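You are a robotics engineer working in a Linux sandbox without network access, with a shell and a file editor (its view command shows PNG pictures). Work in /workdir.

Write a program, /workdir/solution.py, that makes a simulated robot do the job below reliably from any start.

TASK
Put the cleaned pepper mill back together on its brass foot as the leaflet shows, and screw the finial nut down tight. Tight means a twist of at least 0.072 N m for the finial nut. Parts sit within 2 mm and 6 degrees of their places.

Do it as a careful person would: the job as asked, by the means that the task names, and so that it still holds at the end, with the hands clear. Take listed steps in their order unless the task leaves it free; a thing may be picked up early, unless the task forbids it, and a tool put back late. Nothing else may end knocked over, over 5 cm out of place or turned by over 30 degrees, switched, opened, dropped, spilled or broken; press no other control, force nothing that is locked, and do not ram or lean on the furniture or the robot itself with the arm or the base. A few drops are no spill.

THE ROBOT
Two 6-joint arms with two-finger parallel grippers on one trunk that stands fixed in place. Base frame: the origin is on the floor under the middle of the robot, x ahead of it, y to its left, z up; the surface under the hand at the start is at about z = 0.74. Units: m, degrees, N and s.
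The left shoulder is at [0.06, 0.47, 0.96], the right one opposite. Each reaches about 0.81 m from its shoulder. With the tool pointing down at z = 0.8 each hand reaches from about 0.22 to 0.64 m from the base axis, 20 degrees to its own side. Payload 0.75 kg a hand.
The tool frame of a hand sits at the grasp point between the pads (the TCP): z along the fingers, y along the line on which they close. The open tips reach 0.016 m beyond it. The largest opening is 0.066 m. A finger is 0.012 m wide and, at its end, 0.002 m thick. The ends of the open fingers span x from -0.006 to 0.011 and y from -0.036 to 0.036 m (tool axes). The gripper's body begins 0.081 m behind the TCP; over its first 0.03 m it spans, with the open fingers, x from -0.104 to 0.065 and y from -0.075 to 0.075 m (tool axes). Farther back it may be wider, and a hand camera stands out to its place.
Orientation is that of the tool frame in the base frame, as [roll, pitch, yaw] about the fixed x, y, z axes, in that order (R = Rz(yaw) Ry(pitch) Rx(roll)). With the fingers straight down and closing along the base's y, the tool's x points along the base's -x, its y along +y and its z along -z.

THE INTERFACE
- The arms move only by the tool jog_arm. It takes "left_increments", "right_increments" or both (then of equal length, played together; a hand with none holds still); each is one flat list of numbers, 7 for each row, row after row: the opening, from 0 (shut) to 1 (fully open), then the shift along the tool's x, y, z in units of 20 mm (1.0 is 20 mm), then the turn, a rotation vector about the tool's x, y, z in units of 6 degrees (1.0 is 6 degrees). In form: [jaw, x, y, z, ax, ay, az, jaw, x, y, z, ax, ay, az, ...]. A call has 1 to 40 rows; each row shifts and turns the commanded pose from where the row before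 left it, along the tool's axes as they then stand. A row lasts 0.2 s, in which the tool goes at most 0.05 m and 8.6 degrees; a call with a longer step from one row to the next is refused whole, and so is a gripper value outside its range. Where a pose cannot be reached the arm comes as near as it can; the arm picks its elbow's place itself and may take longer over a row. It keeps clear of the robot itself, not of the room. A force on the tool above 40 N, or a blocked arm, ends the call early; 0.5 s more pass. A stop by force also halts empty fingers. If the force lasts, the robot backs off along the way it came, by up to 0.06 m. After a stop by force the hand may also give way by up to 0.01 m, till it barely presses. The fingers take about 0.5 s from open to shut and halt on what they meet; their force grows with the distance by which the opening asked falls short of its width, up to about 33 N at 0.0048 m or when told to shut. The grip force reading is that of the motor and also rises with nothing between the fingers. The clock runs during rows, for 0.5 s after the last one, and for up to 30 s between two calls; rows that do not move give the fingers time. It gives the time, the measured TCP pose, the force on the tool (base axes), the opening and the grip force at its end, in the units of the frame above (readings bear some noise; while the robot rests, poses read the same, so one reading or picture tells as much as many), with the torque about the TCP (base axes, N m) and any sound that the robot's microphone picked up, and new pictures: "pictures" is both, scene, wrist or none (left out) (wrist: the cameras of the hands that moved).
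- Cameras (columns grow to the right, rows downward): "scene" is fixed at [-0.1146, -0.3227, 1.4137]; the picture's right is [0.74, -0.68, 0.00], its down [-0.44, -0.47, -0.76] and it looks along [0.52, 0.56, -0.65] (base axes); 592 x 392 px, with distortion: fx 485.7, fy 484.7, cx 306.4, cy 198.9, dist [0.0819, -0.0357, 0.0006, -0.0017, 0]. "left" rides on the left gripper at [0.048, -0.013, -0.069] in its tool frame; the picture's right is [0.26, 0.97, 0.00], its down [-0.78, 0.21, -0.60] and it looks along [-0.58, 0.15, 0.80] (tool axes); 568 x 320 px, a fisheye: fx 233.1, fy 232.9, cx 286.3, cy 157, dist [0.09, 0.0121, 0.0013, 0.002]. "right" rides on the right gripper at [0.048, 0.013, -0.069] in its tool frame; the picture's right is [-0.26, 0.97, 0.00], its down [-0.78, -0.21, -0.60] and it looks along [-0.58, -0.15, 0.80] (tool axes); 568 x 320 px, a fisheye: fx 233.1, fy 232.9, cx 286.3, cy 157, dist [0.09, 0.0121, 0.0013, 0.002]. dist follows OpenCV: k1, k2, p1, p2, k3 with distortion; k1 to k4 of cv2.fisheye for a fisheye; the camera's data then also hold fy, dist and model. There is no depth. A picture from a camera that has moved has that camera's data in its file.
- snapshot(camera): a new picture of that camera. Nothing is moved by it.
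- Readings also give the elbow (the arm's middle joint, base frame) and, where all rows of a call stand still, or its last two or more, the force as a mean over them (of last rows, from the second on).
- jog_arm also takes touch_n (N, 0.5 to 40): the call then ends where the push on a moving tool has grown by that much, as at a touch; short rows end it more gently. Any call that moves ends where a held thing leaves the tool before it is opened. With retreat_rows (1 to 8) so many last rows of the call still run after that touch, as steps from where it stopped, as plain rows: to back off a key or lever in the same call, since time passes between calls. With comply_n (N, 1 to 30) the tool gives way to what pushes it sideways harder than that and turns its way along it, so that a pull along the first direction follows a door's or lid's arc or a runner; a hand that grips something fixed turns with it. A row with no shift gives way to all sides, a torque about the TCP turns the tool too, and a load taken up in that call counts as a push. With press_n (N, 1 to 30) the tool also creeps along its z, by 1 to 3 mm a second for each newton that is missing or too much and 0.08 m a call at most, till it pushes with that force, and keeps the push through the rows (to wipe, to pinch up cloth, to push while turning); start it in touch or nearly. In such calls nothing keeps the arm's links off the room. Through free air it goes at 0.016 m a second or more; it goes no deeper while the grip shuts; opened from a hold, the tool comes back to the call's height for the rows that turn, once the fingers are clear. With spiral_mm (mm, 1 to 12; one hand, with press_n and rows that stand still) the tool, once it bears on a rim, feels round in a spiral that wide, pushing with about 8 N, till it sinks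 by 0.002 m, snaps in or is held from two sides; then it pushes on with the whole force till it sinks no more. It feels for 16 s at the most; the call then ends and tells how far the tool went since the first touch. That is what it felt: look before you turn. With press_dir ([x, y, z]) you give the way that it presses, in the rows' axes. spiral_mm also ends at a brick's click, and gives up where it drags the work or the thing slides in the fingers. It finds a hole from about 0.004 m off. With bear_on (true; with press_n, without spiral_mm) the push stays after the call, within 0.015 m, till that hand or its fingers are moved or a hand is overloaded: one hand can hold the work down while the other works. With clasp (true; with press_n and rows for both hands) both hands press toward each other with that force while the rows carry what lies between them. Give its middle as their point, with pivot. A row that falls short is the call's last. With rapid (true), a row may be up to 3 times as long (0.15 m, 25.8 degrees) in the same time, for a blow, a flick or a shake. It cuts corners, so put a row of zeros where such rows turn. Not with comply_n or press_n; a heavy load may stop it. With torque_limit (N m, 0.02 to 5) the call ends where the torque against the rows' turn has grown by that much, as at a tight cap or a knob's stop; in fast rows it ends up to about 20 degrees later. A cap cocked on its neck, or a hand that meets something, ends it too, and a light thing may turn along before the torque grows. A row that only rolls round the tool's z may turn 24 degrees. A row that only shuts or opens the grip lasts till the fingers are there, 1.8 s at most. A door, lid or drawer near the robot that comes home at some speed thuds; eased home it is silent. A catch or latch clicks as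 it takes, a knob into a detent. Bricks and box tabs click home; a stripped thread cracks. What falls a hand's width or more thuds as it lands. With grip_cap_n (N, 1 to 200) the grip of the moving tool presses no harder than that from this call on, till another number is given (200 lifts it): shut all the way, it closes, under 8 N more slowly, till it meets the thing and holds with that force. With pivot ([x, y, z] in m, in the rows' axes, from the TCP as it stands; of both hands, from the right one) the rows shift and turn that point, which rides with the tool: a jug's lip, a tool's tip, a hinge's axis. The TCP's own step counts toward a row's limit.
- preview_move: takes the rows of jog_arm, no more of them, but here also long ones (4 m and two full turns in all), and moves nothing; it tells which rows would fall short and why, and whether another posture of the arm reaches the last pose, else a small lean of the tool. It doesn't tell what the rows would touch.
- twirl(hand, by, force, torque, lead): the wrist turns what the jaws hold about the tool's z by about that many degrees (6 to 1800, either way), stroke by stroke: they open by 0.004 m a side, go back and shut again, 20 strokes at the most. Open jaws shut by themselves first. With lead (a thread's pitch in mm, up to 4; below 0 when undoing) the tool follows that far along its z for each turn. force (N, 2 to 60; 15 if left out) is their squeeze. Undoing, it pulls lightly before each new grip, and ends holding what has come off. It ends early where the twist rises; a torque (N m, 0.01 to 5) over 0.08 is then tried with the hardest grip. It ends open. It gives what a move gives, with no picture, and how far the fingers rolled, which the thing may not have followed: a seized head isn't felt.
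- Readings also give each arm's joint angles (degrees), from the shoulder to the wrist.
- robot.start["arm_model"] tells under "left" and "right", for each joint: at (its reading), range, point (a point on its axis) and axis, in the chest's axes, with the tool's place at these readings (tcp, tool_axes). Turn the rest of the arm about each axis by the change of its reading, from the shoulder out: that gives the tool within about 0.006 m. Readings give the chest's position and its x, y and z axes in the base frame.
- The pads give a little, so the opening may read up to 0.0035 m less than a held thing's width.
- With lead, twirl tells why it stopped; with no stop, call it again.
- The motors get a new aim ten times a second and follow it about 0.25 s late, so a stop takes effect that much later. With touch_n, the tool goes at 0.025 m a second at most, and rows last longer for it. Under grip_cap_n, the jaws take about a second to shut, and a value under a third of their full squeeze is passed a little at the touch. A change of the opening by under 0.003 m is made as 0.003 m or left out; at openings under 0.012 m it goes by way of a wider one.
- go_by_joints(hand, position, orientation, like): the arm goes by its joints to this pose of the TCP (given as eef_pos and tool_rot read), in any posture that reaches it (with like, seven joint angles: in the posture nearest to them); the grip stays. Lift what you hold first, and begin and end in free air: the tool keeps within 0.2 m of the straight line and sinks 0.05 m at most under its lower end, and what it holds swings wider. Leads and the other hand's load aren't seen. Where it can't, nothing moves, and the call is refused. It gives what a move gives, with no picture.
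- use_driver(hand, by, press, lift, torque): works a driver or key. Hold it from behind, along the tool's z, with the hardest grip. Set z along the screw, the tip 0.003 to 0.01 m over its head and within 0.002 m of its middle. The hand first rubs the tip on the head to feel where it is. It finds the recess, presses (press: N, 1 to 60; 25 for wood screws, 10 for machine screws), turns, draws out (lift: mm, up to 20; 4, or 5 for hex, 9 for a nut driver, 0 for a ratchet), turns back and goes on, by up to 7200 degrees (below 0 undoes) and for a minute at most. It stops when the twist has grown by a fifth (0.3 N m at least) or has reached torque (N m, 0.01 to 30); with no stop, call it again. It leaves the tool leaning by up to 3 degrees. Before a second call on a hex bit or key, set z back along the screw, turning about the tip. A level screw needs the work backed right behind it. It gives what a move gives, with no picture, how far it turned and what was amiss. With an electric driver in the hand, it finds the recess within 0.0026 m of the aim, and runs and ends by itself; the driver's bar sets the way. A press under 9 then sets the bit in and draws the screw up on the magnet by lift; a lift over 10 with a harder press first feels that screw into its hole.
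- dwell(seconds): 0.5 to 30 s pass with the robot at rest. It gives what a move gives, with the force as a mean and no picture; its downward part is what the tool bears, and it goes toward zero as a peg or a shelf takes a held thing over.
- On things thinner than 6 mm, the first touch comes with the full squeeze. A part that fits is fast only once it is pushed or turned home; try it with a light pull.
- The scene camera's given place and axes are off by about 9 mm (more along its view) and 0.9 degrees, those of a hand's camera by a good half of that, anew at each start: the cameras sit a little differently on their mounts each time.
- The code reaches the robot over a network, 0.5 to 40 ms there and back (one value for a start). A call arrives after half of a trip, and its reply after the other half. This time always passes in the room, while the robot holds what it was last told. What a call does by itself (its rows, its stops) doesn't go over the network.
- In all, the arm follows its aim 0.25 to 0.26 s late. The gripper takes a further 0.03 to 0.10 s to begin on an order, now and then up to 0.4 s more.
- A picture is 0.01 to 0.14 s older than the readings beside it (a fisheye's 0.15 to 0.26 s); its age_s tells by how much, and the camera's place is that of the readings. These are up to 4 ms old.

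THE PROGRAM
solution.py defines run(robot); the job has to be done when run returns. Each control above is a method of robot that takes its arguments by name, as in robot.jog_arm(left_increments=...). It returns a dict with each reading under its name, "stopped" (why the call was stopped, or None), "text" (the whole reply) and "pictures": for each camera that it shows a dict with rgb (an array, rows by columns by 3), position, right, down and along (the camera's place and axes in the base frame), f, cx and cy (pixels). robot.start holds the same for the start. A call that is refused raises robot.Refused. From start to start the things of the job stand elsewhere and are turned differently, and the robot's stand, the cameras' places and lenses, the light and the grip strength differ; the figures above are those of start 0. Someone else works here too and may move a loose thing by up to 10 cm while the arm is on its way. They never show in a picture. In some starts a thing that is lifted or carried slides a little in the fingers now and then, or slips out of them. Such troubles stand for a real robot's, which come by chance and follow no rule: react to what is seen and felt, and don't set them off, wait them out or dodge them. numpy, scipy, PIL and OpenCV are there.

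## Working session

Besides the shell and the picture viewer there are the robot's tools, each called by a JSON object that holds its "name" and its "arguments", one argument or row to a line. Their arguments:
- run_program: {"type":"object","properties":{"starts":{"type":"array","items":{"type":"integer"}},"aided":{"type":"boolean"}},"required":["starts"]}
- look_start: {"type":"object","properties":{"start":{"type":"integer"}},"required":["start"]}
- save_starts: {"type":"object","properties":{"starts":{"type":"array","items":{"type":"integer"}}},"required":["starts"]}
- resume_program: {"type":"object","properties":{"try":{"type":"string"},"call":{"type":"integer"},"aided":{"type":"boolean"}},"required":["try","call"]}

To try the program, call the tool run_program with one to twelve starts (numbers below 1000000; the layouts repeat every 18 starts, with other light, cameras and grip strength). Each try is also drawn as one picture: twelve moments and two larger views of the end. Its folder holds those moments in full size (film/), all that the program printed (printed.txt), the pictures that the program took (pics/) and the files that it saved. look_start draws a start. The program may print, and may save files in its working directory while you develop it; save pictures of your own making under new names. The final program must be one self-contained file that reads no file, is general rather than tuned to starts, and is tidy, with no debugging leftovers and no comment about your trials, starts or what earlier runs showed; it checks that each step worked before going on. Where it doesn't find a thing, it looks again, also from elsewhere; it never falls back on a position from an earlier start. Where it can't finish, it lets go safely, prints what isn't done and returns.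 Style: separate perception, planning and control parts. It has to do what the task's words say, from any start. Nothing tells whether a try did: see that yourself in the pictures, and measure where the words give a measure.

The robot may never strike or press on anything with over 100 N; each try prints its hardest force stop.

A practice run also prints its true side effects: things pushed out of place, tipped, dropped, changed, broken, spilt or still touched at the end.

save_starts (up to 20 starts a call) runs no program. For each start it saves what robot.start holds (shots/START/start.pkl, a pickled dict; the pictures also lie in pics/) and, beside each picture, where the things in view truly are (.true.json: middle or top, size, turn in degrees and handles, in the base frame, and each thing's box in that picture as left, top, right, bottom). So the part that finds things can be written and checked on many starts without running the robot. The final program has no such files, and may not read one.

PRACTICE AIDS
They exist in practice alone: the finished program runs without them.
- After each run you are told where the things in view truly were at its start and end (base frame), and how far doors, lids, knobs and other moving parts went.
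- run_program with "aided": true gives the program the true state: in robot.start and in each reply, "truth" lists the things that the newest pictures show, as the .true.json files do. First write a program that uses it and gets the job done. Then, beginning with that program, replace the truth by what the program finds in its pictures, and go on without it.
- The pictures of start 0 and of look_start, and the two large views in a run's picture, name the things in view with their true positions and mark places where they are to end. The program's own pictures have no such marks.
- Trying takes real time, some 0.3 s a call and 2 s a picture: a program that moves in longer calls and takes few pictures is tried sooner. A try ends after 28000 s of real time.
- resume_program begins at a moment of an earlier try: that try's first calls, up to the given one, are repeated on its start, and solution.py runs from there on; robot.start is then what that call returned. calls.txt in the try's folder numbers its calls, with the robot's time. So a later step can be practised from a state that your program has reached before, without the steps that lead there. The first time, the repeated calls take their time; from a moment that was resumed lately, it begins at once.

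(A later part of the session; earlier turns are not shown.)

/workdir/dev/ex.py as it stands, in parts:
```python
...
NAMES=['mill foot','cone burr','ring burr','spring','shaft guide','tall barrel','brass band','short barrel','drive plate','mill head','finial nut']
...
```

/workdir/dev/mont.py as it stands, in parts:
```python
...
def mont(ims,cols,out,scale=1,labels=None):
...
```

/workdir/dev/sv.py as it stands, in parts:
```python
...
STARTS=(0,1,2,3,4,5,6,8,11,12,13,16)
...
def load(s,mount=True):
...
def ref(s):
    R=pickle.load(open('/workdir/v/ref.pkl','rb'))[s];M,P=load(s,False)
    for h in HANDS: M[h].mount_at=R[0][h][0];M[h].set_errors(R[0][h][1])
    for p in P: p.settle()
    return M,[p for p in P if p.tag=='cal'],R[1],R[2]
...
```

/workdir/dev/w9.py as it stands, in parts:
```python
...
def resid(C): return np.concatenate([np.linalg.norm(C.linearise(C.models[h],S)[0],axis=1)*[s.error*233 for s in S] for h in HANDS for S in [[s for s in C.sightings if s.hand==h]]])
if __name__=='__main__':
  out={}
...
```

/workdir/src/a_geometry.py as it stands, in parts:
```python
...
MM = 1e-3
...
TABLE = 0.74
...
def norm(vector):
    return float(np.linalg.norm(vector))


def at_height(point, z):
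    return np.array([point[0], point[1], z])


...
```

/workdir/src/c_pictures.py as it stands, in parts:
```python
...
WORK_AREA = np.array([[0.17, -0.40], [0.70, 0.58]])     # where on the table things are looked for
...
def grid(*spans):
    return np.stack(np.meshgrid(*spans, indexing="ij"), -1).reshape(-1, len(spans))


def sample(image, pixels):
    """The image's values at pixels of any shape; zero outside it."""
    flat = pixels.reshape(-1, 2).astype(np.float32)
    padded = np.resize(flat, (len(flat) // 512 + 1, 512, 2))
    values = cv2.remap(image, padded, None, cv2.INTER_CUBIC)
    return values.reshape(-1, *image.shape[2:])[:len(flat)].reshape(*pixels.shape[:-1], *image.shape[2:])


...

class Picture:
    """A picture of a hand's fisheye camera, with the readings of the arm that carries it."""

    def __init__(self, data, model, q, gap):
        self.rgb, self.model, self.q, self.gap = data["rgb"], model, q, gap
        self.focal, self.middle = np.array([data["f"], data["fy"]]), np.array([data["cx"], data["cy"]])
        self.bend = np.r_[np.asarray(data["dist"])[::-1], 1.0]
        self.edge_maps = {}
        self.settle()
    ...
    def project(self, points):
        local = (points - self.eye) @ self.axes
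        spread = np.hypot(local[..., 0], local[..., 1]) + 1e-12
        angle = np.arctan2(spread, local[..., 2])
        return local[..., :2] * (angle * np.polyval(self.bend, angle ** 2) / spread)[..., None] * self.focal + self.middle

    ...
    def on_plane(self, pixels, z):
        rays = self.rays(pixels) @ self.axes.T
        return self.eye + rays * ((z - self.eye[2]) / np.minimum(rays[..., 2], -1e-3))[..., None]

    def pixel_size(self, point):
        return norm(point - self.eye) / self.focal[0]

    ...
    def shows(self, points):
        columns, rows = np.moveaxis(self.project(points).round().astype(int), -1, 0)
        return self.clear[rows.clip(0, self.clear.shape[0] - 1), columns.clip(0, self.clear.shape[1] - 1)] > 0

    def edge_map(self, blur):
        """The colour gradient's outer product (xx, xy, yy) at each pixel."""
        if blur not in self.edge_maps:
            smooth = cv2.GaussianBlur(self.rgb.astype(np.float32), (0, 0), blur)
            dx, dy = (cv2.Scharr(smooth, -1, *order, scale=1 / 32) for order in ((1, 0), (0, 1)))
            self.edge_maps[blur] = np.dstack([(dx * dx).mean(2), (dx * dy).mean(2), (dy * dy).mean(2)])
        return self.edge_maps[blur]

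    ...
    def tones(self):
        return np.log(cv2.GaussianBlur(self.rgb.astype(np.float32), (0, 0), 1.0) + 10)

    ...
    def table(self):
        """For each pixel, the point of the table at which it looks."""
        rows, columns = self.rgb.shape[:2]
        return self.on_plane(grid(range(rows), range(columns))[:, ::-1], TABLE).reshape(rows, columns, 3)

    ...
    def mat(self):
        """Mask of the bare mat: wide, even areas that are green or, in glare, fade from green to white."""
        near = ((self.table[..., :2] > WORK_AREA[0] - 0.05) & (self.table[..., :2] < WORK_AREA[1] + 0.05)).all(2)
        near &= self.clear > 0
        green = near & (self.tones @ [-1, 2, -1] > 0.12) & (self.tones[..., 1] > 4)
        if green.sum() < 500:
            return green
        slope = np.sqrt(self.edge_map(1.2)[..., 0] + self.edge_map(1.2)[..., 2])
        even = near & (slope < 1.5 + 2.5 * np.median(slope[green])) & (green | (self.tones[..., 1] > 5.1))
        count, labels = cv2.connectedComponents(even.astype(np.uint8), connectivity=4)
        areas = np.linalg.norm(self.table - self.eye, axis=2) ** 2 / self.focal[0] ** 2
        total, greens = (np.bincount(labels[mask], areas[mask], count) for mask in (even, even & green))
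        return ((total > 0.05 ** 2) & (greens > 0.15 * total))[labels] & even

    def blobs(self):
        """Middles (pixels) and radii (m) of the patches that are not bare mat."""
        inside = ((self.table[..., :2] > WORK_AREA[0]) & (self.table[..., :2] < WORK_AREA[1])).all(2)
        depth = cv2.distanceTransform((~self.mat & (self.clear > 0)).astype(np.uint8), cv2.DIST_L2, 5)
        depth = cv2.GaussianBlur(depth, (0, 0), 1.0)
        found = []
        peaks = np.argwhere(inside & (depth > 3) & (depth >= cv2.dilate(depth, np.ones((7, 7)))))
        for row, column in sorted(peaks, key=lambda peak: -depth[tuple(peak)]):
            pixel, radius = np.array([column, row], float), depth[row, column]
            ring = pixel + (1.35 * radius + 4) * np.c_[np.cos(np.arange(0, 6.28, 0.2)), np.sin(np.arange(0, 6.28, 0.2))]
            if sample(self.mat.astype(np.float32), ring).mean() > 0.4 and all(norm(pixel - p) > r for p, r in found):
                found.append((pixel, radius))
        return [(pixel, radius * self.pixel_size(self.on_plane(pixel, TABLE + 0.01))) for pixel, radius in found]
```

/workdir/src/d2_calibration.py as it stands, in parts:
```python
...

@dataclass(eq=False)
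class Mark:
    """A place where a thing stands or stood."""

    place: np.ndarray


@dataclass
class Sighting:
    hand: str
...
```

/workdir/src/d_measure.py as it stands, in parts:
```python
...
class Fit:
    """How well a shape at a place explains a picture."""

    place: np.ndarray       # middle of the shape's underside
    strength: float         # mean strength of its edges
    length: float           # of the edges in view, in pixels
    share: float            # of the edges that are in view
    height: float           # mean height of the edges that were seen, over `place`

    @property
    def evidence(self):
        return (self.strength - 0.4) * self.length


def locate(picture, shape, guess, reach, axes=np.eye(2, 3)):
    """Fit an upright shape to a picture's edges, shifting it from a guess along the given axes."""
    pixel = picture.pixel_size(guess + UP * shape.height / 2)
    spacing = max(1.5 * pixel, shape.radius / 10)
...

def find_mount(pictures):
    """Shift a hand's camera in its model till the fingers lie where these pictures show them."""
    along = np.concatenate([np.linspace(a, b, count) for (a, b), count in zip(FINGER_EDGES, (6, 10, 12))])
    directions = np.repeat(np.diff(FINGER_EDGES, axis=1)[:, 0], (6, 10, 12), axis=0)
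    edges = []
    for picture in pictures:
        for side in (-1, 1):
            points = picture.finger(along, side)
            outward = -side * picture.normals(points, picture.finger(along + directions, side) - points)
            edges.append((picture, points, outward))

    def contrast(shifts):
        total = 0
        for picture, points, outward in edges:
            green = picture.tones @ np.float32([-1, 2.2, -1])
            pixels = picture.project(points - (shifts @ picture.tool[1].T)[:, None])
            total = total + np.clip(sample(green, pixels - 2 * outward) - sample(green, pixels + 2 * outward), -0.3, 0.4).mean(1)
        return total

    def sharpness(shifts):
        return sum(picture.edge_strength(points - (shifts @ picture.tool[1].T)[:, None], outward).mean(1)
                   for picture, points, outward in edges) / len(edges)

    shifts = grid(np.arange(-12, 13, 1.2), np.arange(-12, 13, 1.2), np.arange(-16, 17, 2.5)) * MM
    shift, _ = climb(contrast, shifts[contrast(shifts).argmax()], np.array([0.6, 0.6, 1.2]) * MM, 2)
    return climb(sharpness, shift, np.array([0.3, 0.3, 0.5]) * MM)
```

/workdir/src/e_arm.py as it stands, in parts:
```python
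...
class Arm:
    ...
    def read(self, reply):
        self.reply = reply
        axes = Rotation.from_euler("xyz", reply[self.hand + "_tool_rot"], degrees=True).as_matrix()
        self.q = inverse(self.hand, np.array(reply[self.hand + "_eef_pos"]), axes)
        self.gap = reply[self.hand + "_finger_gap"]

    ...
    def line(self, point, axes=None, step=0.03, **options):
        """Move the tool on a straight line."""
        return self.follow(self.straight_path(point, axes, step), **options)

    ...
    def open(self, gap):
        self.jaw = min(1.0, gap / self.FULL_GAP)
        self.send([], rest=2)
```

View /workdir/v/a.png

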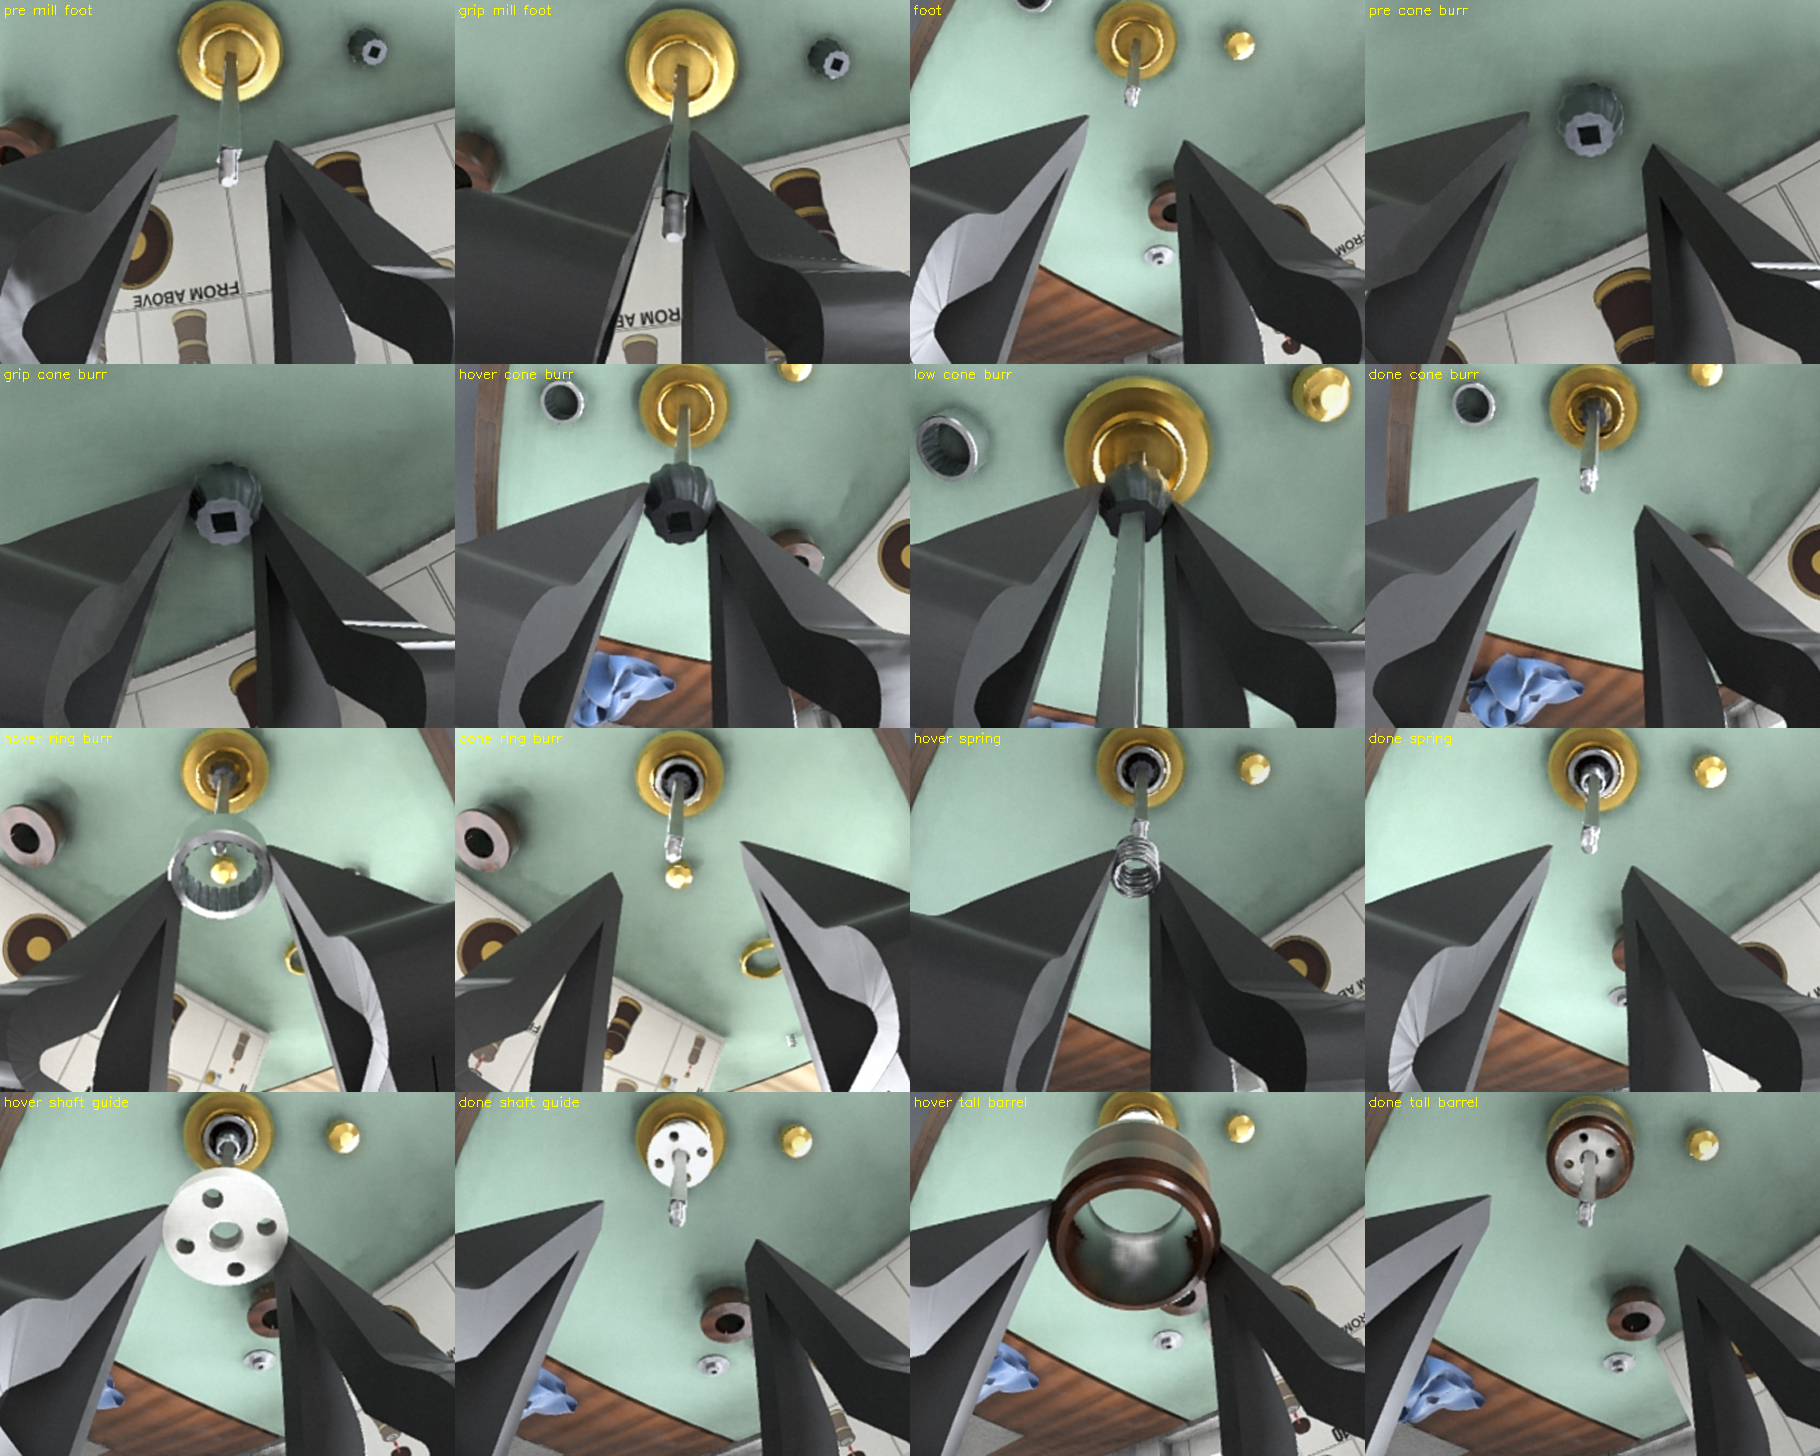

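```bash
cd /workdir; cat > src/b_parts.py <<'E'
from a_geometry import *
# =====================================================================
# The parts of the mill
# =====================================================================

class Shape:
    """Solids of revolution on one axis, each given by its outline (radius, height), counterclockwise."""

    CELL = 0.1 * MM

    def __init__(self, *outlines):
        self.outlines = outlines
        self.radius, self.height = np.concatenate(outlines).max(0)
        solid = np.zeros((int(self.height / self.CELL) + 8, int(self.radius / self.CELL) + 8), np.uint8)
        for outline in outlines:
            cv2.fillPoly(solid, [np.round(outline / self.CELL).astype(np.int32)], 1)
        self.solid = cv2.erode(solid, np.ones((7, 7), np.uint8)) > 0

    def hides(self, points, eye):
        """Which points, in the shape's axes, it hides from an eye."""
        reach = min(math.hypot(self.height, 2 * self.radius), 0.12)
        sight = (eye - points) / np.linalg.norm(eye - points, axis=1, keepdims=True)
        path = points[:, None] + sight[:, None] * np.arange(0.5 * MM, reach, 1.2 * MM)[:, None]
        rows = (path[..., 2] / self.CELL).astype(int)
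        columns = (np.hypot(path[..., 0], path[..., 1]) / self.CELL).astype(int)
        inside = (rows >= 0) & (rows < self.solid.shape[0]) & (columns < self.solid.shape[1])
        return (self.solid[rows * inside, columns * inside] & inside).any(1)

    def contours(self, eye, spacing):
        """Points and directions of the rims and outlines that an eye sees."""
        away, heading = math.hypot(eye[0], eye[1]), math.atan2(eye[1], eye[0])
        points, directions = [], []
        for outline in self.outlines:
            sides = np.roll(outline, -1, 0) - outline
            normals = np.c_[sides[:, 1], -sides[:, 0]] / np.linalg.norm(sides, axis=1, keepdims=True)
            for (r, z), side, normal, before in zip(outline, sides, normals, np.roll(normals, 1, 0)):
                angles = np.linspace(0, 2 * math.pi, int(2 * math.pi * r / spacing), endpoint=False)
                faces = [n[0] * (away * np.cos(angles - heading) - r) + n[1] * (eye[2] - z) > 0 for n in (normal, before)]
                angles = angles[faces[0] | faces[1] if normal @ before < 0.6 else faces[0] ^ faces[1]]
                points.append(np.c_[r * np.cos(angles), r * np.sin(angles), np.full(len(angles), z)])
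                directions.append(np.c_[-np.sin(angles), np.cos(angles), np.zeros(len(angles))])
                graze = normal[0] * r - normal[1] * (eye[2] - z)
                if normal[0] > 0 and abs(graze) < normal[0] * away:
                    count = max(1, round(norm(side) * away / norm(eye) / spacing))
                    along = (r, z) + side * ((np.arange(count) + 0.5) / count)[:, None]
                    for angle in heading + math.acos(graze / (normal[0] * away)) * np.array([-1, 1]):
                        spread = np.array([[math.cos(angle), math.sin(angle), 0], [0, 0, 1]])
                        points.append(along @ spread)
                        directions.append(np.tile(side @ spread / norm(side), (count, 1)))
        points, directions = np.concatenate(points), np.concatenate(directions)
        seen = ~self.hides(points, eye)
        return points[seen], directions[seen]


class Part:
    """A part of the mill. The numbers are given in mm.

    seat: height of its underside over the table in the finished mill
    grip: height of the fingers' ends over its underside when it is held
    width: the gripper's reading then
    """

    def __init__(self, name, material, seat, grip, width, outline, keyed=False):
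        self.name, self.material, self.keyed = name, material, keyed
        self.seat, self.grip, self.width = seat * MM, grip * MM, width * MM
        self.outline = np.array(outline, float) * MM
        self.shape = Shape(self.outline)
        self.radius, self.height = self.shape.radius, self.shape.height


# In the leaflet's order.
PARTS = [
    Part("mill foot", "brass", 0, 98, 6,
         [(0, 0), (30, 0), (31.3, 7.5), (29, 12), (19, 12), (19, 17), (16.5, 17), (16.5, 12), (0, 12)]),
    Part("cone burr", "iron", 12, 5, 21.2, [(3.6, 0), (11, 0), (10.3, 7), (7.6, 17), (3.6, 17)], keyed=True),
    Part("ring burr", "steel", 12, 4.5, 31.1, [(12.7, 0), (15.8, 0), (15.8, 13.2), (12.6, 13.2), (11.6, 11.2)]),
    Part("spring", "steel", 29, 5, 12.7, [(5.4, 0), (6.8, 0), (6.8, 15.3), (5.4, 15.3)]),
    Part("shaft guide", "plastic", 45, 2.5, 36.1, [(4.6, 0), (18.5, 0), (18.5, 7.7), (4.6, 7.7)]),
    Part("tall barrel", "wood", 12, 35, 50.4,
         [(19.4, 0), (28.3, 0), (28, 18), (25, 41), (23, 42.5), (23, 47.3), (19.4, 47.3)]),
    Part("brass band", "brass", 54, 3.5, 52.7, [(22.9, 0), (25.4, 0), (26.4, 3.9), (26.3, 11.2), (22.9, 11.2)]),
    Part("short barrel", "wood", 60.5, 13, 54, [(13.7, 0), (23, 0), (23, 4), (24.8, 4), (26.9, 28.8), (13.7, 28.8)]),
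    Part("drive plate", "steel", 90, 5, 16.7,
         [(3.6, 0), (19.5, 0), (19.5, 2), (8.7, 2), (8.8, 11.3), (3.6, 11.3)], keyed=True),
    Part("mill head", "wood", 91, 4.5, 55.3, [(4.5, 0), (27.8, 0), (28.5, 8), (27.3, 18), (23, 26), (13, 31), (4.5, 31.7)]),
    Part("finial nut", "brass", 123, 6, 21, [(0, 0), (9.2, 0), (9.2, 3), (10.6, 9.9), (10.6, 15.5), (3.6, 20), (0, 20)]),
]
FOOT, NUT = PARTS[0], PARTS[-1]
SHAFT_SQUARE, SHAFT_TOP = 121 * MM, 134 * MM        # heights at which the square shaft and its threaded tip end
SHAFT_TIP = Shape(np.array([(0, 0), (2.5, 0), (2.5, 12), (1.8, 13), (0, 13)]) * MM)


@functools.cache
def mill_shape(count):
    """The mill with its first `count` parts in place."""
    return Shape(*[part.outline + [0, part.seat] for part in PARTS[:count]])
E
cat > dev/y4.py <<'E'
"""colour statistics of mat / leaflet / surroundings"""
from sv import *
for s in STARTS:
    M,P,pl,W=ref(s);L=W['pepper mill leaflet']['centre'];a=[];b=[]
    for p in P:
        g=grid(np.arange(0.28,L[0]-0.11,0.01),np.arange(-0.1,0.4,0.01),[0.74])
        g=g[[min(norm(x[:2]-c[:2]) for c in pl.values())>0.06 for x in g]];g=g[p.shows(g)]
        if len(g): a.append(sample(p.tones,p.project(g)))
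        g=grid(np.arange(0.005,0.1,0.01),np.arange(-0.2,0.2,0.01));g=np.c_[L[0]-0.096+0.4*g[:,0],L[1]+g[:,1],0.74+g[:,0]];g=g[p.shows(g)]
        if len(g): b.append(sample(p.tones,p.project(g)))
    a=np.vstack(a);b=np.vstack(b);b=b[b[:,1]>np.median(b[:,1])-0.15]
    f=lambda t:(np.percentile(t[:,1]-t[:,0],[5,50,95]),np.percentile(t[:,1]-t[:,2],[5,50,95]),np.percentile(t[:,1],[5,50,95]))
    print(s,'mat',*f(a),'leaf',*f(b))
E
python dev/y4.py
```

```text
0 mat [0.12 0.14 0.17] [0.09 0.12 0.15] [4.86 5.07 5.24] leaf [-0.03 -0.02  0.03] [0.07 0.09 0.11] [4.84 4.98 5.12]
1 mat [0.04 0.08 0.11] [0.11 0.13 0.16] [4.59 5.02 5.25] leaf [-0.07 -0.06 -0.03] [0.08 0.09 0.11] [4.87 5.04 5.19]
2 mat [0.09 0.12 0.14] [0.1  0.13 0.15] [4.78 5.17 5.4 ] leaf [-0.03 -0.01 -0.  ] [0.07 0.08 0.1 ] [5.06 5.23 5.34]
3 mat [0.09 0.13 0.19] [0.1  0.14 0.17] [4.86 5.1  5.28] leaf [-0.03 -0.02  0.05] [0.06 0.1  0.11] [5.15 5.31 5.39]
4 mat [0.03 0.1  0.17] [0.03 0.11 0.13] [5.01 5.32 5.55] leaf [-0.06 -0.05  0.03] [0.04 0.08 0.1 ] [5.1  5.26 5.36]
5 mat [0.08 0.13 0.15] [0.07 0.1  0.12] [4.87 5.35 5.54] leaf [-0.03 -0.01 -0.01] [0.05 0.06 0.08] [5.14 5.32 5.43]
6 mat [0.07 0.09 0.12] [0.14 0.19 0.21] [4.99 5.27 5.45] leaf [-0.07 -0.06 -0.02] [0.09 0.14 0.15] [5.17 5.34 5.44]
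8 mat [0.02 0.07 0.09] [0.12 0.16 0.19] [4.64 5.01 5.26] leaf [-0.09 -0.07 -0.05] [0.09 0.1  0.14] [4.93 5.09 5.21]
11 mat [0.08 0.11 0.13] [0.07 0.1  0.12] [5.   5.28 5.46] leaf [-0.04 -0.03 -0.01] [0.06 0.07 0.09] [5.   5.16 5.35]
12 mat [0.05 0.06 0.09] [0.16 0.18 0.21] [4.95 5.12 5.32] leaf [-0.08 -0.08 -0.04] [0.12 0.13 0.15] [5.16 5.32 5.48]
13 mat [0.12 0.14 0.15] [0.07 0.08 0.1 ] [4.85 5.25 5.43] leaf [-0.02 -0.01  0.  ] [0.02 0.03 0.05] [5.05 5.22 5.42]
16 mat [0.   0.01 0.09] [0.14 0.18 0.2 ] [4.88 5.31 5.52] leaf [-0.14 -0.12 -0.05] [0.1  0.13 0.14] [5.12 5.28 5.4 ]
```

```bash
cd /workdir; python - <<'E'
s=open('src/c_pictures.py').read()
old=s[s.index("        green = near & (self.tones @"):s.index("        count, labels = cv2.connectedComponents")]
new='''        over_red, over_blue, light = self.tones @ [-1, 1, 0], self.tones @ [0, 1, -1], self.tones[..., 1]
        green = near & (over_red + over_blue > 0.13) & (over_red > -0.03) & (over_blue > 0.03) & (light > 4)
        if green.sum() < 500:
            return green
        green = near & (over_red > np.median(over_red[green]) - 0.08) & (over_blue > 0.03) & (light > 4)
        slope = np.sqrt(self.edge_map(1.2)[..., 0] + self.edge_map(1.2)[..., 2])
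        even = (slope < 1.5 + 2.5 * np.median(slope[green])) & (green | near & (light > 5.45) & (over_red > -0.02))
'''
open('src/c_pictures.py','w').write(s.replace(old,new))
E
cat > dev/y5.py <<'E'
from sv import *
ims=[]
for s in STARTS:
    M,P,pl,W=ref(s);L=W['pepper mill leaflet']['centre']
    X,Y=np.arange(0.12,0.75,0.005),np.arange(-0.4,0.6,0.005);g=grid(X,Y,[0.74])
    seen=sum(p.shows(g)*1. for p in P);mat=sum(p.shows(g)*sample(p.mat.astype(np.float32),p.project(g)) for p in P)
    im=np.dstack([(seen==0)*100,np.clip(mat/np.maximum(seen,1),0,1)*255,(mat>0.5)*100]).reshape(-1,3).astype(np.uint8) if 0 else np.stack([(seen==0)*100,np.clip(mat/np.maximum(seen,1),0,1)*255,(mat>0.5)*100],1).astype(np.uint8)
    im=np.ascontiguousarray(cv2.resize(im.reshape(len(X),len(Y),3),None,fx=2,fy=2,interpolation=0));u=lambda x,y:(int((y+0.4)*400),int((x-0.12)*400))
    cv2.line(im,u(L[0]-0.096,L[1]-0.21),u(L[0]-0.096,L[1]+0.21),(0,0,255))
    ims.append(im[::-1,::-1])
mont.mont(ims,4,'v/a.png',1,STARTS)
E
python dev/y5.py
```

```text
(no output)
```

View /workdir/v/a.png

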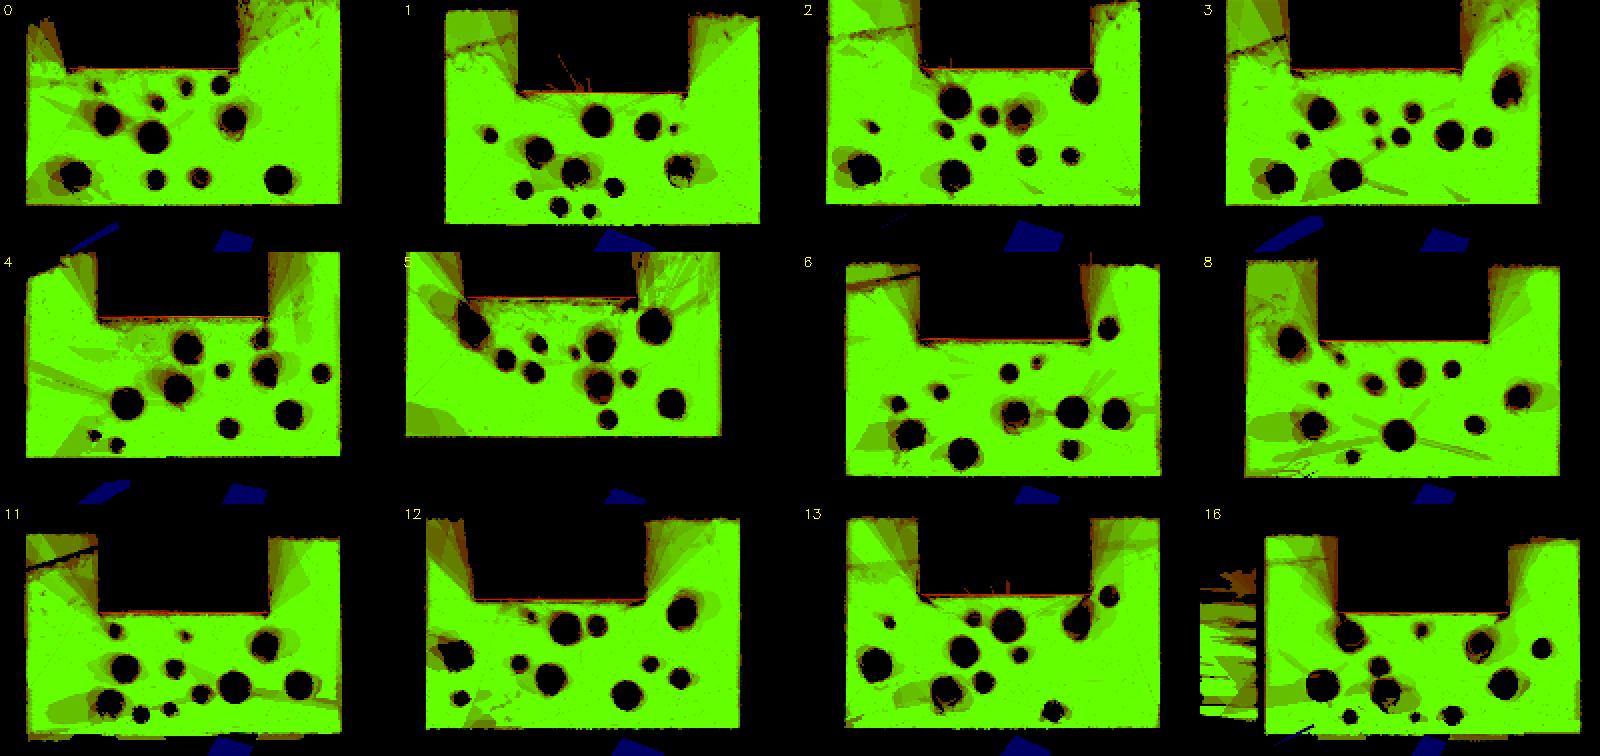

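```bash
cd /workdir; cat > dev/y6.py <<'E'
from sv import *
from d2_calibration import *
import multiprocessing as mp
cv2.setNumThreads(1)
def one(s):
    M,P,pl,W=ref(s);out=[]
    for k,p in enumerate(P):
        for u,r in p.blobs():
            d={n:norm(p.project(pl[n]+UP*min(PARTS[i].height/2,0.02))-u)*p.pixel_size(pl[n]) for i,n in enumerate(NAMES)}
            n=min(d,key=d.get);n=n if d[n]<PARTS[NAMES.index(n)].radius+0.004 else None
            F=[]
            for part in PARTS:
                g=at_height(p.on_plane(u,TABLE+part.height/2),TABLE)
                f=locate(p,part.shape,g,0.004+0.25*part.radius);F.append((f.strength,f.length,f.share,norm(f.place-pl[n]) if n else 0))
            ang=np.arange(0,6.28,0.3);rp=r/p.pixel_size(p.on_plane(u,0.75))
            disc=u+rp*grid(np.arange(-1,1.01,0.125),np.arange(-1,1.01,0.125));disc=disc[np.linalg.norm(disc-u,axis=1)<=rp]
            ring=u+(1.35*rp+5)*np.c_[np.cos(ang),np.sin(ang)];ring=ring[sample(p.mat.astype(np.float32),ring)>0.5]
            out.append(dict(s=s,k=k,n=n,d=d.get(n),r=r,F=np.array(F),t=sample(p.tones,disc),m=np.median(sample(p.tones,ring),0),px=p.pixel_size(p.on_plane(u,0.75))))
    return out
if __name__=='__main__':
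    t=time.time()
    with mp.Pool(2) as p: O=sum(p.map(one,STARTS,1),[])
    pickle.dump(O,open('v/cls.pkl','wb'));print(len(O),time.time()-t)
E
python dev/y6.py
cat > dev/y7.py <<'E'
from sv import *
O=pickle.load(open('v/cls.pkl','rb'))
for n in NAMES+[None]:
    A=[o for o in O if o['n']==n];i=NAMES.index(n) if n else 0
    S=np.array([o['F'][:,0] for o in A]);L=np.array([o['F'][:,1] for o in A])
    print('%-13s'%n,len(A),'r',np.percentile([o['r']*1e3 for o in A],[5,50,95]).round(),'own',np.percentile(S[:,i],[5,50]),'miss',np.percentile([o['F'][i,3]*1e3 for o in A],[50,95]).round(1),'med',np.median(S,0),'win %.2f %.2f'%((S.argmax(1)==i).mean(),(((S-0.4)*L).argmax(1)==i).mean()))
for n in NAMES+[None]:
    A=[o for o in O if o['n']==n];T=[o['t']-o['m'] for o in A];P=lambda v:np.percentile(v,[5,50,95])
    print('%-13s'%n,'R-G',P([np.mean(t[:,0]-t[:,1]) for t in T]),'G-B',P([np.mean(t[:,1]-t[:,2]) for t in T]),'G',P([np.mean(t[:,1]) for t in T]),'G75',P([np.percentile(t[:,1],75) for t in T]))
E
python dev/y7.py
```

```text
1210 32.503602027893066
mill foot     92 r [13. 32. 39.] own [0.36 0.71] miss [ 1.1 18.2] med [0.71 0.52 0.51 0.51 0.64 0.48 0.61 0.63 0.56 0.62 0.56] win 0.45 0.83
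cone burr     74 r [11. 15. 20.] own [0.67 0.92] miss [0.7 2.4] med [0.27 0.92 0.51 0.67 0.46 0.19 0.28 0.22 0.46 0.21 0.73] win 0.85 0.93
ring burr     75 r [10. 19. 24.] own [0.67 0.89] miss [1.  4.2] med [0.42 0.62 0.89 0.63 0.61 0.31 0.41 0.39 0.58 0.33 0.91] win 0.35 0.99
spring        81 r [ 7. 10. 14.] own [0.46 0.68] miss [ 1.9 12.1] med [0.2  0.55 0.3  0.68 0.3  0.18 0.21 0.19 0.33 0.21 0.46] win 0.88 0.88
shaft guide   77 r [12. 20. 24.] own [0.77 1.13] miss [0.7 3.2] med [0.55 0.73 0.67 0.8  1.13 0.33 0.48 0.37 0.91 0.41 0.84] win 0.91 0.57
tall barrel   53 r [24. 34. 41.] own [0.55 0.86] miss [ 0.8 33.1] med [0.43 0.29 0.4  0.31 0.43 0.86 0.48 0.52 0.4  0.61 0.32] win 0.74 0.83
brass band    77 r [12. 27. 34.] own [0.59 0.85] miss [1.3 5. ] med [0.61 0.39 0.53 0.38 0.61 0.62 0.85 0.51 0.51 0.57 0.52] win 0.88 0.88
short barrel  93 r [14. 31. 37.] own [0.36 0.75] miss [ 0.6 15.5] med [0.43 0.41 0.51 0.4  0.42 0.41 0.41 0.75 0.41 0.57 0.46] win 0.70 0.84
drive plate   87 r [ 9. 18. 23.] own [0.41 0.78] miss [0.8 9.9] med [0.36 0.68 0.52 0.74 0.67 0.25 0.36 0.3  0.78 0.3  0.63] win 0.59 0.86
mill head     76 r [17. 32. 40.] own [0.41 0.77] miss [ 1.4 14.5] med [0.43 0.34 0.39 0.33 0.41 0.45 0.47 0.52 0.4  0.77 0.38] win 0.84 0.67
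finial nut    87 r [11. 16. 21.] own [0.7  0.85] miss [ 0.9 10.6] med [0.26 0.63 0.5  0.64 0.44 0.2  0.27 0.24 0.46 0.24 0.85] win 0.89 0.86
None          338 r [ 4.  8. 28.] own [0.13 0.23] miss [0. 0.] med [0.23 0.29 0.28 0.34 0.28 0.23 0.25 0.21 0.26 0.19 0.31] win 0.01 0.02
mill foot     R-G [0.11 0.22 0.29] G-B [0.15 0.39 0.51] G [-0.42 -0.21  0.15] G75 [-0.27 -0.03  0.47]
cone burr     R-G [-0.01  0.02  0.04] G-B [-0.07 -0.03 -0.01] G [-0.73 -0.54 -0.42] G75 [-0.48 -0.25 -0.12]
ring burr     R-G [0.01 0.03 0.07] G-B [-0.07 -0.03 -0.01] G [-0.81 -0.55 -0.32] G75 [-0.39 -0.23  0.14]
spring        R-G [0.03 0.06 0.1 ] G-B [-0.1  -0.06 -0.02] G [-0.33 -0.11  0.23] G75 [-0.17  0.04  0.33]
shaft guide   R-G [0.05 0.1  0.13] G-B [-0.09 -0.06 -0.03] G [-0.16  0.11  0.3 ] G75 [-0.    0.31  0.45]
tall barrel   R-G [0.1  0.17 0.28] G-B [0.03 0.06 0.11] G [-1.28 -1.03 -0.85] G75 [-0.96 -0.73 -0.4 ]
brass band    R-G [0.06 0.09 0.12] G-B [0.08 0.15 0.24] G [-0.54 -0.39 -0.21] G75 [-0.32 -0.21  0.16]
short barrel  R-G [0.1  0.2  0.33] G-B [-0.04  0.02  0.08] G [-1.02 -0.75 -0.38] G75 [-0.79 -0.4  -0.04]
drive plate   R-G [0.06 0.1  0.13] G-B [-0.11 -0.09 -0.05] G [-0.39 -0.1   0.29] G75 [-0.24  0.02  0.42]
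mill head     R-G [0.13 0.21 0.33] G-B [0.01 0.03 0.06] G [-0.89 -0.7  -0.55] G75 [-0.61 -0.42 -0.25]
finial nut    R-G [0.08 0.12 0.19] G-B [0.16 0.22 0.32] G [-0.33 -0.19  0.2 ] G75 [-0.16 -0.08  0.48]
None          R-G [-0.02  0.01  0.14] G-B [-0.04  0.01  0.13] G [-0.52 -0.22  0.05] G75 [-0.25 -0.12  0.16]
```

```bash
cd /workdir; git init -q . 2>/dev/null; printf 'runs\nshots\npics\nv\nstart0\n__pycache__\n' > .gitignore
mv src/d2_calibration.py src/e_calibration.py; mv src/e_arm.py dev/e_arm.py; sed -i 's/d2_calibration/e_calibration/' dev/*.py
python - <<'E'
s=open('src/b_parts.py').read()
s=s.replace('''# In the leaflet's order.''','''# How each material's logarithmic colour differs from the mat's (red over green, green over blue, light), and its spread.
MATERIALS = {"brass": ((0.14, 0.25, -0.25), (0.07, 0.11, 0.25)), "wood": ((0.2, 0.03, -0.8), (0.07, 0.04, 0.25)),
             "dark": ((0.025, -0.03, -0.53), (0.03, 0.03, 0.17)), "bright": ((0.085, -0.07, -0.03), (0.035, 0.03, 0.23))}

# In the leaflet's order.''')
s=s.replace('"cone burr", "iron"','"cone burr", "dark"').replace('"ring burr", "steel"','"ring burr", "dark"').replace('"steel"','"bright"').replace('"plastic"','"bright"')
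open('src/b_parts.py','w').write(s)

s=open('src/c_pictures.py').read()
s=s[:s.index("    def blobs(self):")]+'''    def blobs(self):
        """The patches that stand out from the bare mat."""
        inside = ((self.table[..., :2] > WORK_AREA[0]) & (self.table[..., :2] < WORK_AREA[1])).all(2)
        depth = cv2.distanceTransform((~self.mat & (self.clear > 0)).astype(np.uint8), cv2.DIST_L2, 5)
        depth = cv2.GaussianBlur(depth, (0, 0), 1.0)
        peaks = np.argwhere(inside & (depth > 3) & (depth >= cv2.dilate(depth, np.ones((7, 7)))))
        disc = grid(*[np.linspace(-1, 1, 17)] * 2)
        found = []
        for row, column in sorted(peaks, key=lambda peak: -depth[tuple(peak)]):
            pixel, radius = np.array([column, row], float), depth[row, column]
            ring = pixel + (1.35 * radius + 5) * circle(32)
            on_mat = sample(self.mat.astype(np.float32), ring) > 0.5
            if on_mat.mean() > 0.35 and all(norm(pixel - blob.pixel) > blob.pixels for blob in found):
                red, green, blue = (sample(self.tones, pixel + radius * disc[np.hypot(*disc.T) <= 1]).mean(0)
                                    - np.median(sample(self.tones, ring[on_mat]), axis=0))
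                size = radius * self.pixel_size(self.on_plane(pixel, TABLE + 0.01))
                found.append(Blob(pixel, radius, size, np.array([red - green, green - blue, green])))
        return found
'''
s=s.replace('''class Picture:''','''@dataclass
class Blob:
    pixel: np.ndarray
    pixels: float           # radius in the picture
    radius: float
    colour: np.ndarray      # as in MATERIALS


class Picture:''')
s=s.replace('''def sample(image''','''def circle(count):
    angles = np.linspace(0, 2 * math.pi, count, endpoint=False)
    return np.c_[np.cos(angles), np.sin(angles)]


def sample(image''')
open('src/c_pictures.py','w').write(s)

s=open('src/d_measure.py').read()
s=s.replace('''    @property
    def evidence(self):
        return (self.strength - 0.4) * self.length
''','''    @property
    def good(self):
        return self.strength > 0.55 and self.share > 0.7

    @property
    def absent(self):
        return self.strength < 0.45 and self.share > 0.7
''')
s=s.replace('''def find_mount(''','''def identify(picture, blobs, parts):
    """Match blobs to upright parts by colour, size and edges; gives (score, part, fit), each part and place once."""
    matches = []
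    for blob, part in itertools.product(blobs, parts):
        colour, spread = MATERIALS[part.material]
        oddness = norm((blob.colour - colour) / spread) ** 2 + (math.log(blob.radius / (part.radius + 3 * MM)) / 0.25) ** 2
        if oddness < 20:
            guess = at_height(picture.on_plane(blob.pixel, TABLE + part.height / 2), TABLE)
            fit = locate(picture, part.shape, guess, 4 * MM + part.radius / 4)
            if fit.good:
                matches.append(((fit.strength - 0.45) * 10 * (fit.length / 100) ** 0.3 - 0.2 * oddness, part, fit))
    chosen = []
    for score, part, fit in sorted(matches, key=lambda match: -match[0]):
        if score > 0 and all(part is not p and norm(fit.place - f.place) > part.radius + p.radius - 5 * MM for _, p, f in chosen):
            chosen.append((score, part, fit))
    return chosen


def find_mount(''')
open('src/d_measure.py','w').write(s)
E
cat > dev/y8.py <<'E'
from sv import *
from e_calibration import *
import multiprocessing as mp
cv2.setNumThreads(1)
def one(s):
    M,P,pl,W=ref(s);out=[]
    for k,p in enumerate(P):
        for sc,part,f in identify(p,p.blobs(),PARTS):
            n=min(pl,key=lambda n:norm(pl[n]-f.place));out.append((s,k,part.name,n,norm(pl[n]-f.place)*1e3,sc,f.strength,f.share,p.pixel_size(f.place)*1e3))
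    return out
if __name__=='__main__':
    t=time.time()
    with mp.Pool(2) as p: O=sum(p.map(one,STARTS,1),[])
    print(len(O),time.time()-t)
    for o in O:
        if o[2]!=o[3] or o[4]>5: print(*o[:4],np.array(o[4:]))
    for n in NAMES:
        G=[o for o in O if o[2]==o[3]==n and o[4]<5];print(n,np.percentile([o[5] for o in G],[5,25,50,95]),[sum(o[0]==s for o in G) for s in STARTS])
E
python dev/y8.py
```

```text
786 20.54225993156433
0 10 finial nut cone burr [18.13  0.08  0.73  1.    1.73]
0 12 mill head tall barrel [2.76 6.5  1.15 1.   2.77]
1 0 spring shaft guide [9.56 2.56 0.78 1.   1.91]
1 1 finial nut finial nut [7.16 1.79 0.66 1.   1.38]
1 2 spring shaft guide [13.87  3.21  0.83  1.    1.28]
1 2 finial nut finial nut [12.08  2.24  0.71  1.    1.59]
1 5 spring brass band [57.6   0.39  0.59  1.    1.41]
1 7 brass band brass band [5.62 1.31 0.59 0.87 1.48]
1 9 finial nut brass band [11.07  2.15  0.75  1.    1.38]
1 12 shaft guide drive plate [3.39 1.73 0.75 0.84 2.27]
2 0 finial nut mill foot [24.27  0.65  0.57  1.    1.52]
2 2 finial nut finial nut [10.14  2.48  0.74  1.    1.51]
2 5 spring mill foot [55.94  2.25  0.74  1.    1.35]
2 12 drive plate shaft guide [8.62 4.73 0.89 1.   1.77]
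2 12 finial nut brass band [15.33  2.27  0.76  1.    1.36]
3 1 spring spring [16.82  0.97  0.61  1.    1.66]
3 3 mill head mill head [5.68 1.72 0.64 1.   2.02]
3 11 spring shaft guide [12.44  0.22  0.56  0.96  1.16]
3 12 spring drive plate [6.46 1.76 0.73 1.   1.58]
4 2 short barrel mill head [16.07  1.65  0.59  1.    1.73]
4 7 spring drive plate [1.58 2.76 0.89 1.   1.26]
4 12 mill head mill head [9.36 2.19 0.68 1.   1.81]
5 1 mill head tall barrel [14.19  1.66  0.75  1.    1.9 ]
5 2 tall barrel mill head [24.04  2.33  0.64  1.    1.79]
5 3 tall barrel tall barrel [23.15  4.    0.82  1.    2.49]
5 3 finial nut finial nut [15.83  2.86  0.82  1.    1.97]
5 4 finial nut finial nut [13.94  2.66  0.77  1.    1.57]
5 9 finial nut finial nut [8.04 2.31 0.76 0.91 1.91]
6 2 finial nut finial nut [9.58 1.55 0.63 1.   1.48]
6 3 mill head mill head [7.08 1.05 0.57 0.92 1.44]
6 6 spring spring [7.57 1.3  0.66 1.   1.81]
6 7 spring drive plate [14.12  0.99  0.61  0.91  1.76]
6 8 mill foot mill foot [11.58  1.41  0.57  0.91  1.4 ]
6 8 cone burr shaft guide [9.56 0.53 0.73 1.   1.9 ]
6 9 spring drive plate [14.1   0.08  0.66  0.72  1.45]
6 10 spring shaft guide [19.97  1.64  0.68  1.    1.54]
6 12 mill head tall barrel [4.06 6.6  1.2  1.   2.43]
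8 2 finial nut ring burr [1.53 4.84 1.21 1.   1.51]
8 3 spring shaft guide [13.35  2.09  0.75  0.94  1.23]
8 6 spring drive plate [5.76 0.42 0.58 1.   1.89]
8 10 mill head mill head [18.65  1.94  0.68  0.89  2.28]
8 12 mill head tall barrel [5.59 5.3  1.06 1.   2.4 ]
11 0 brass band mill foot [5.72 1.17 0.62 0.91 2.1 ]
11 1 spring drive plate [2.8  1.18 0.67 1.   1.32]
11 8 mill foot mill foot [5.14 3.6  0.69 0.88 1.49]
11 10 finial nut finial nut [10.78  2.31  0.74  0.98  2.  ]
11 12 mill head mill head [7.59 2.61 0.71 1.   2.23]
12 3 spring drive plate [18.54  2.37  0.79  1.    1.76]
12 6 tall barrel shaft guide [123.67   1.3    0.81   1.     1.83]
12 8 mill foot mill foot [10.28  3.97  0.75  0.92  2.15]
12 11 spring shaft guide [14.75  1.03  0.6   1.    1.46]
12 12 drive plate shaft guide [7.25 6.77 1.06 1.   1.69]
12 12 shaft guide drive plate [9.09 2.95 0.76 1.   2.25]
13 4 brass band brass band [5.2  2.11 0.71 0.73 1.23]
13 8 cone burr drive plate [16.83  0.45  0.67  0.98  1.75]
13 9 spring drive plate [17.26  3.84  1.    1.    1.77]
13 11 brass band mill foot [6.34 0.35 0.57 0.8  1.47]
13 12 mill head tall barrel [2.51 5.83 1.07 0.99 2.16]
16 2 mill head mill head [14.29  1.4   0.58  1.    1.5 ]
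16 3 tall barrel mill head [24.19  1.43  0.55  1.    1.63]
16 4 spring drive plate [11.69  1.6   0.67  0.85  1.8 ]
16 7 shaft guide drive plate [0.85 4.14 0.88 1.   1.27]
16 9 finial nut ring burr [1.84 3.27 1.1  0.8  1.36]
16 12 mill foot mill foot [5.25 2.39 0.64 0.91 2.34]
mill foot [0.67 2.63 4.4  8.5 ] [8, 9, 8, 5, 6, 4, 5, 4, 4, 8, 8, 3]
cone burr [1.46 2.91 4.09 6.44] [10, 3, 9, 8, 8, 6, 8, 5, 3, 3, 9, 3]
ring burr [2.12 3.93 5.19 9.66] [9, 3, 6, 8, 4, 7, 4, 9, 5, 4, 3, 7]
spring [1.02 1.45 2.24 3.91] [4, 7, 3, 4, 2, 6, 6, 3, 6, 4, 6, 2]
shaft guide [ 4.78  6.07  7.31 11.21] [6, 2, 9, 7, 7, 7, 6, 5, 6, 7, 6, 3]
tall barrel [3.06 4.77 5.82 7.89] [3, 5, 3, 3, 8, 2, 4, 4, 3, 3, 3, 2]
brass band [ 1.87  3.92  5.13 10.69] [4, 6, 7, 7, 4, 7, 5, 8, 4, 5, 6, 4]
short barrel [1.   2.66 4.21 6.76] [6, 4, 5, 8, 6, 9, 8, 7, 6, 7, 4, 8]
drive plate [1.38 2.95 4.23 8.94] [6, 3, 2, 9, 7, 7, 8, 6, 1, 5, 6, 5]
mill head [1.94 3.   3.98 6.64] [4, 6, 4, 5, 4, 6, 3, 4, 6, 4, 3, 4]
finial nut [2.19 3.04 3.57 4.82] [6, 5, 6, 7, 5, 4, 7, 7, 6, 6, 8, 9]
```

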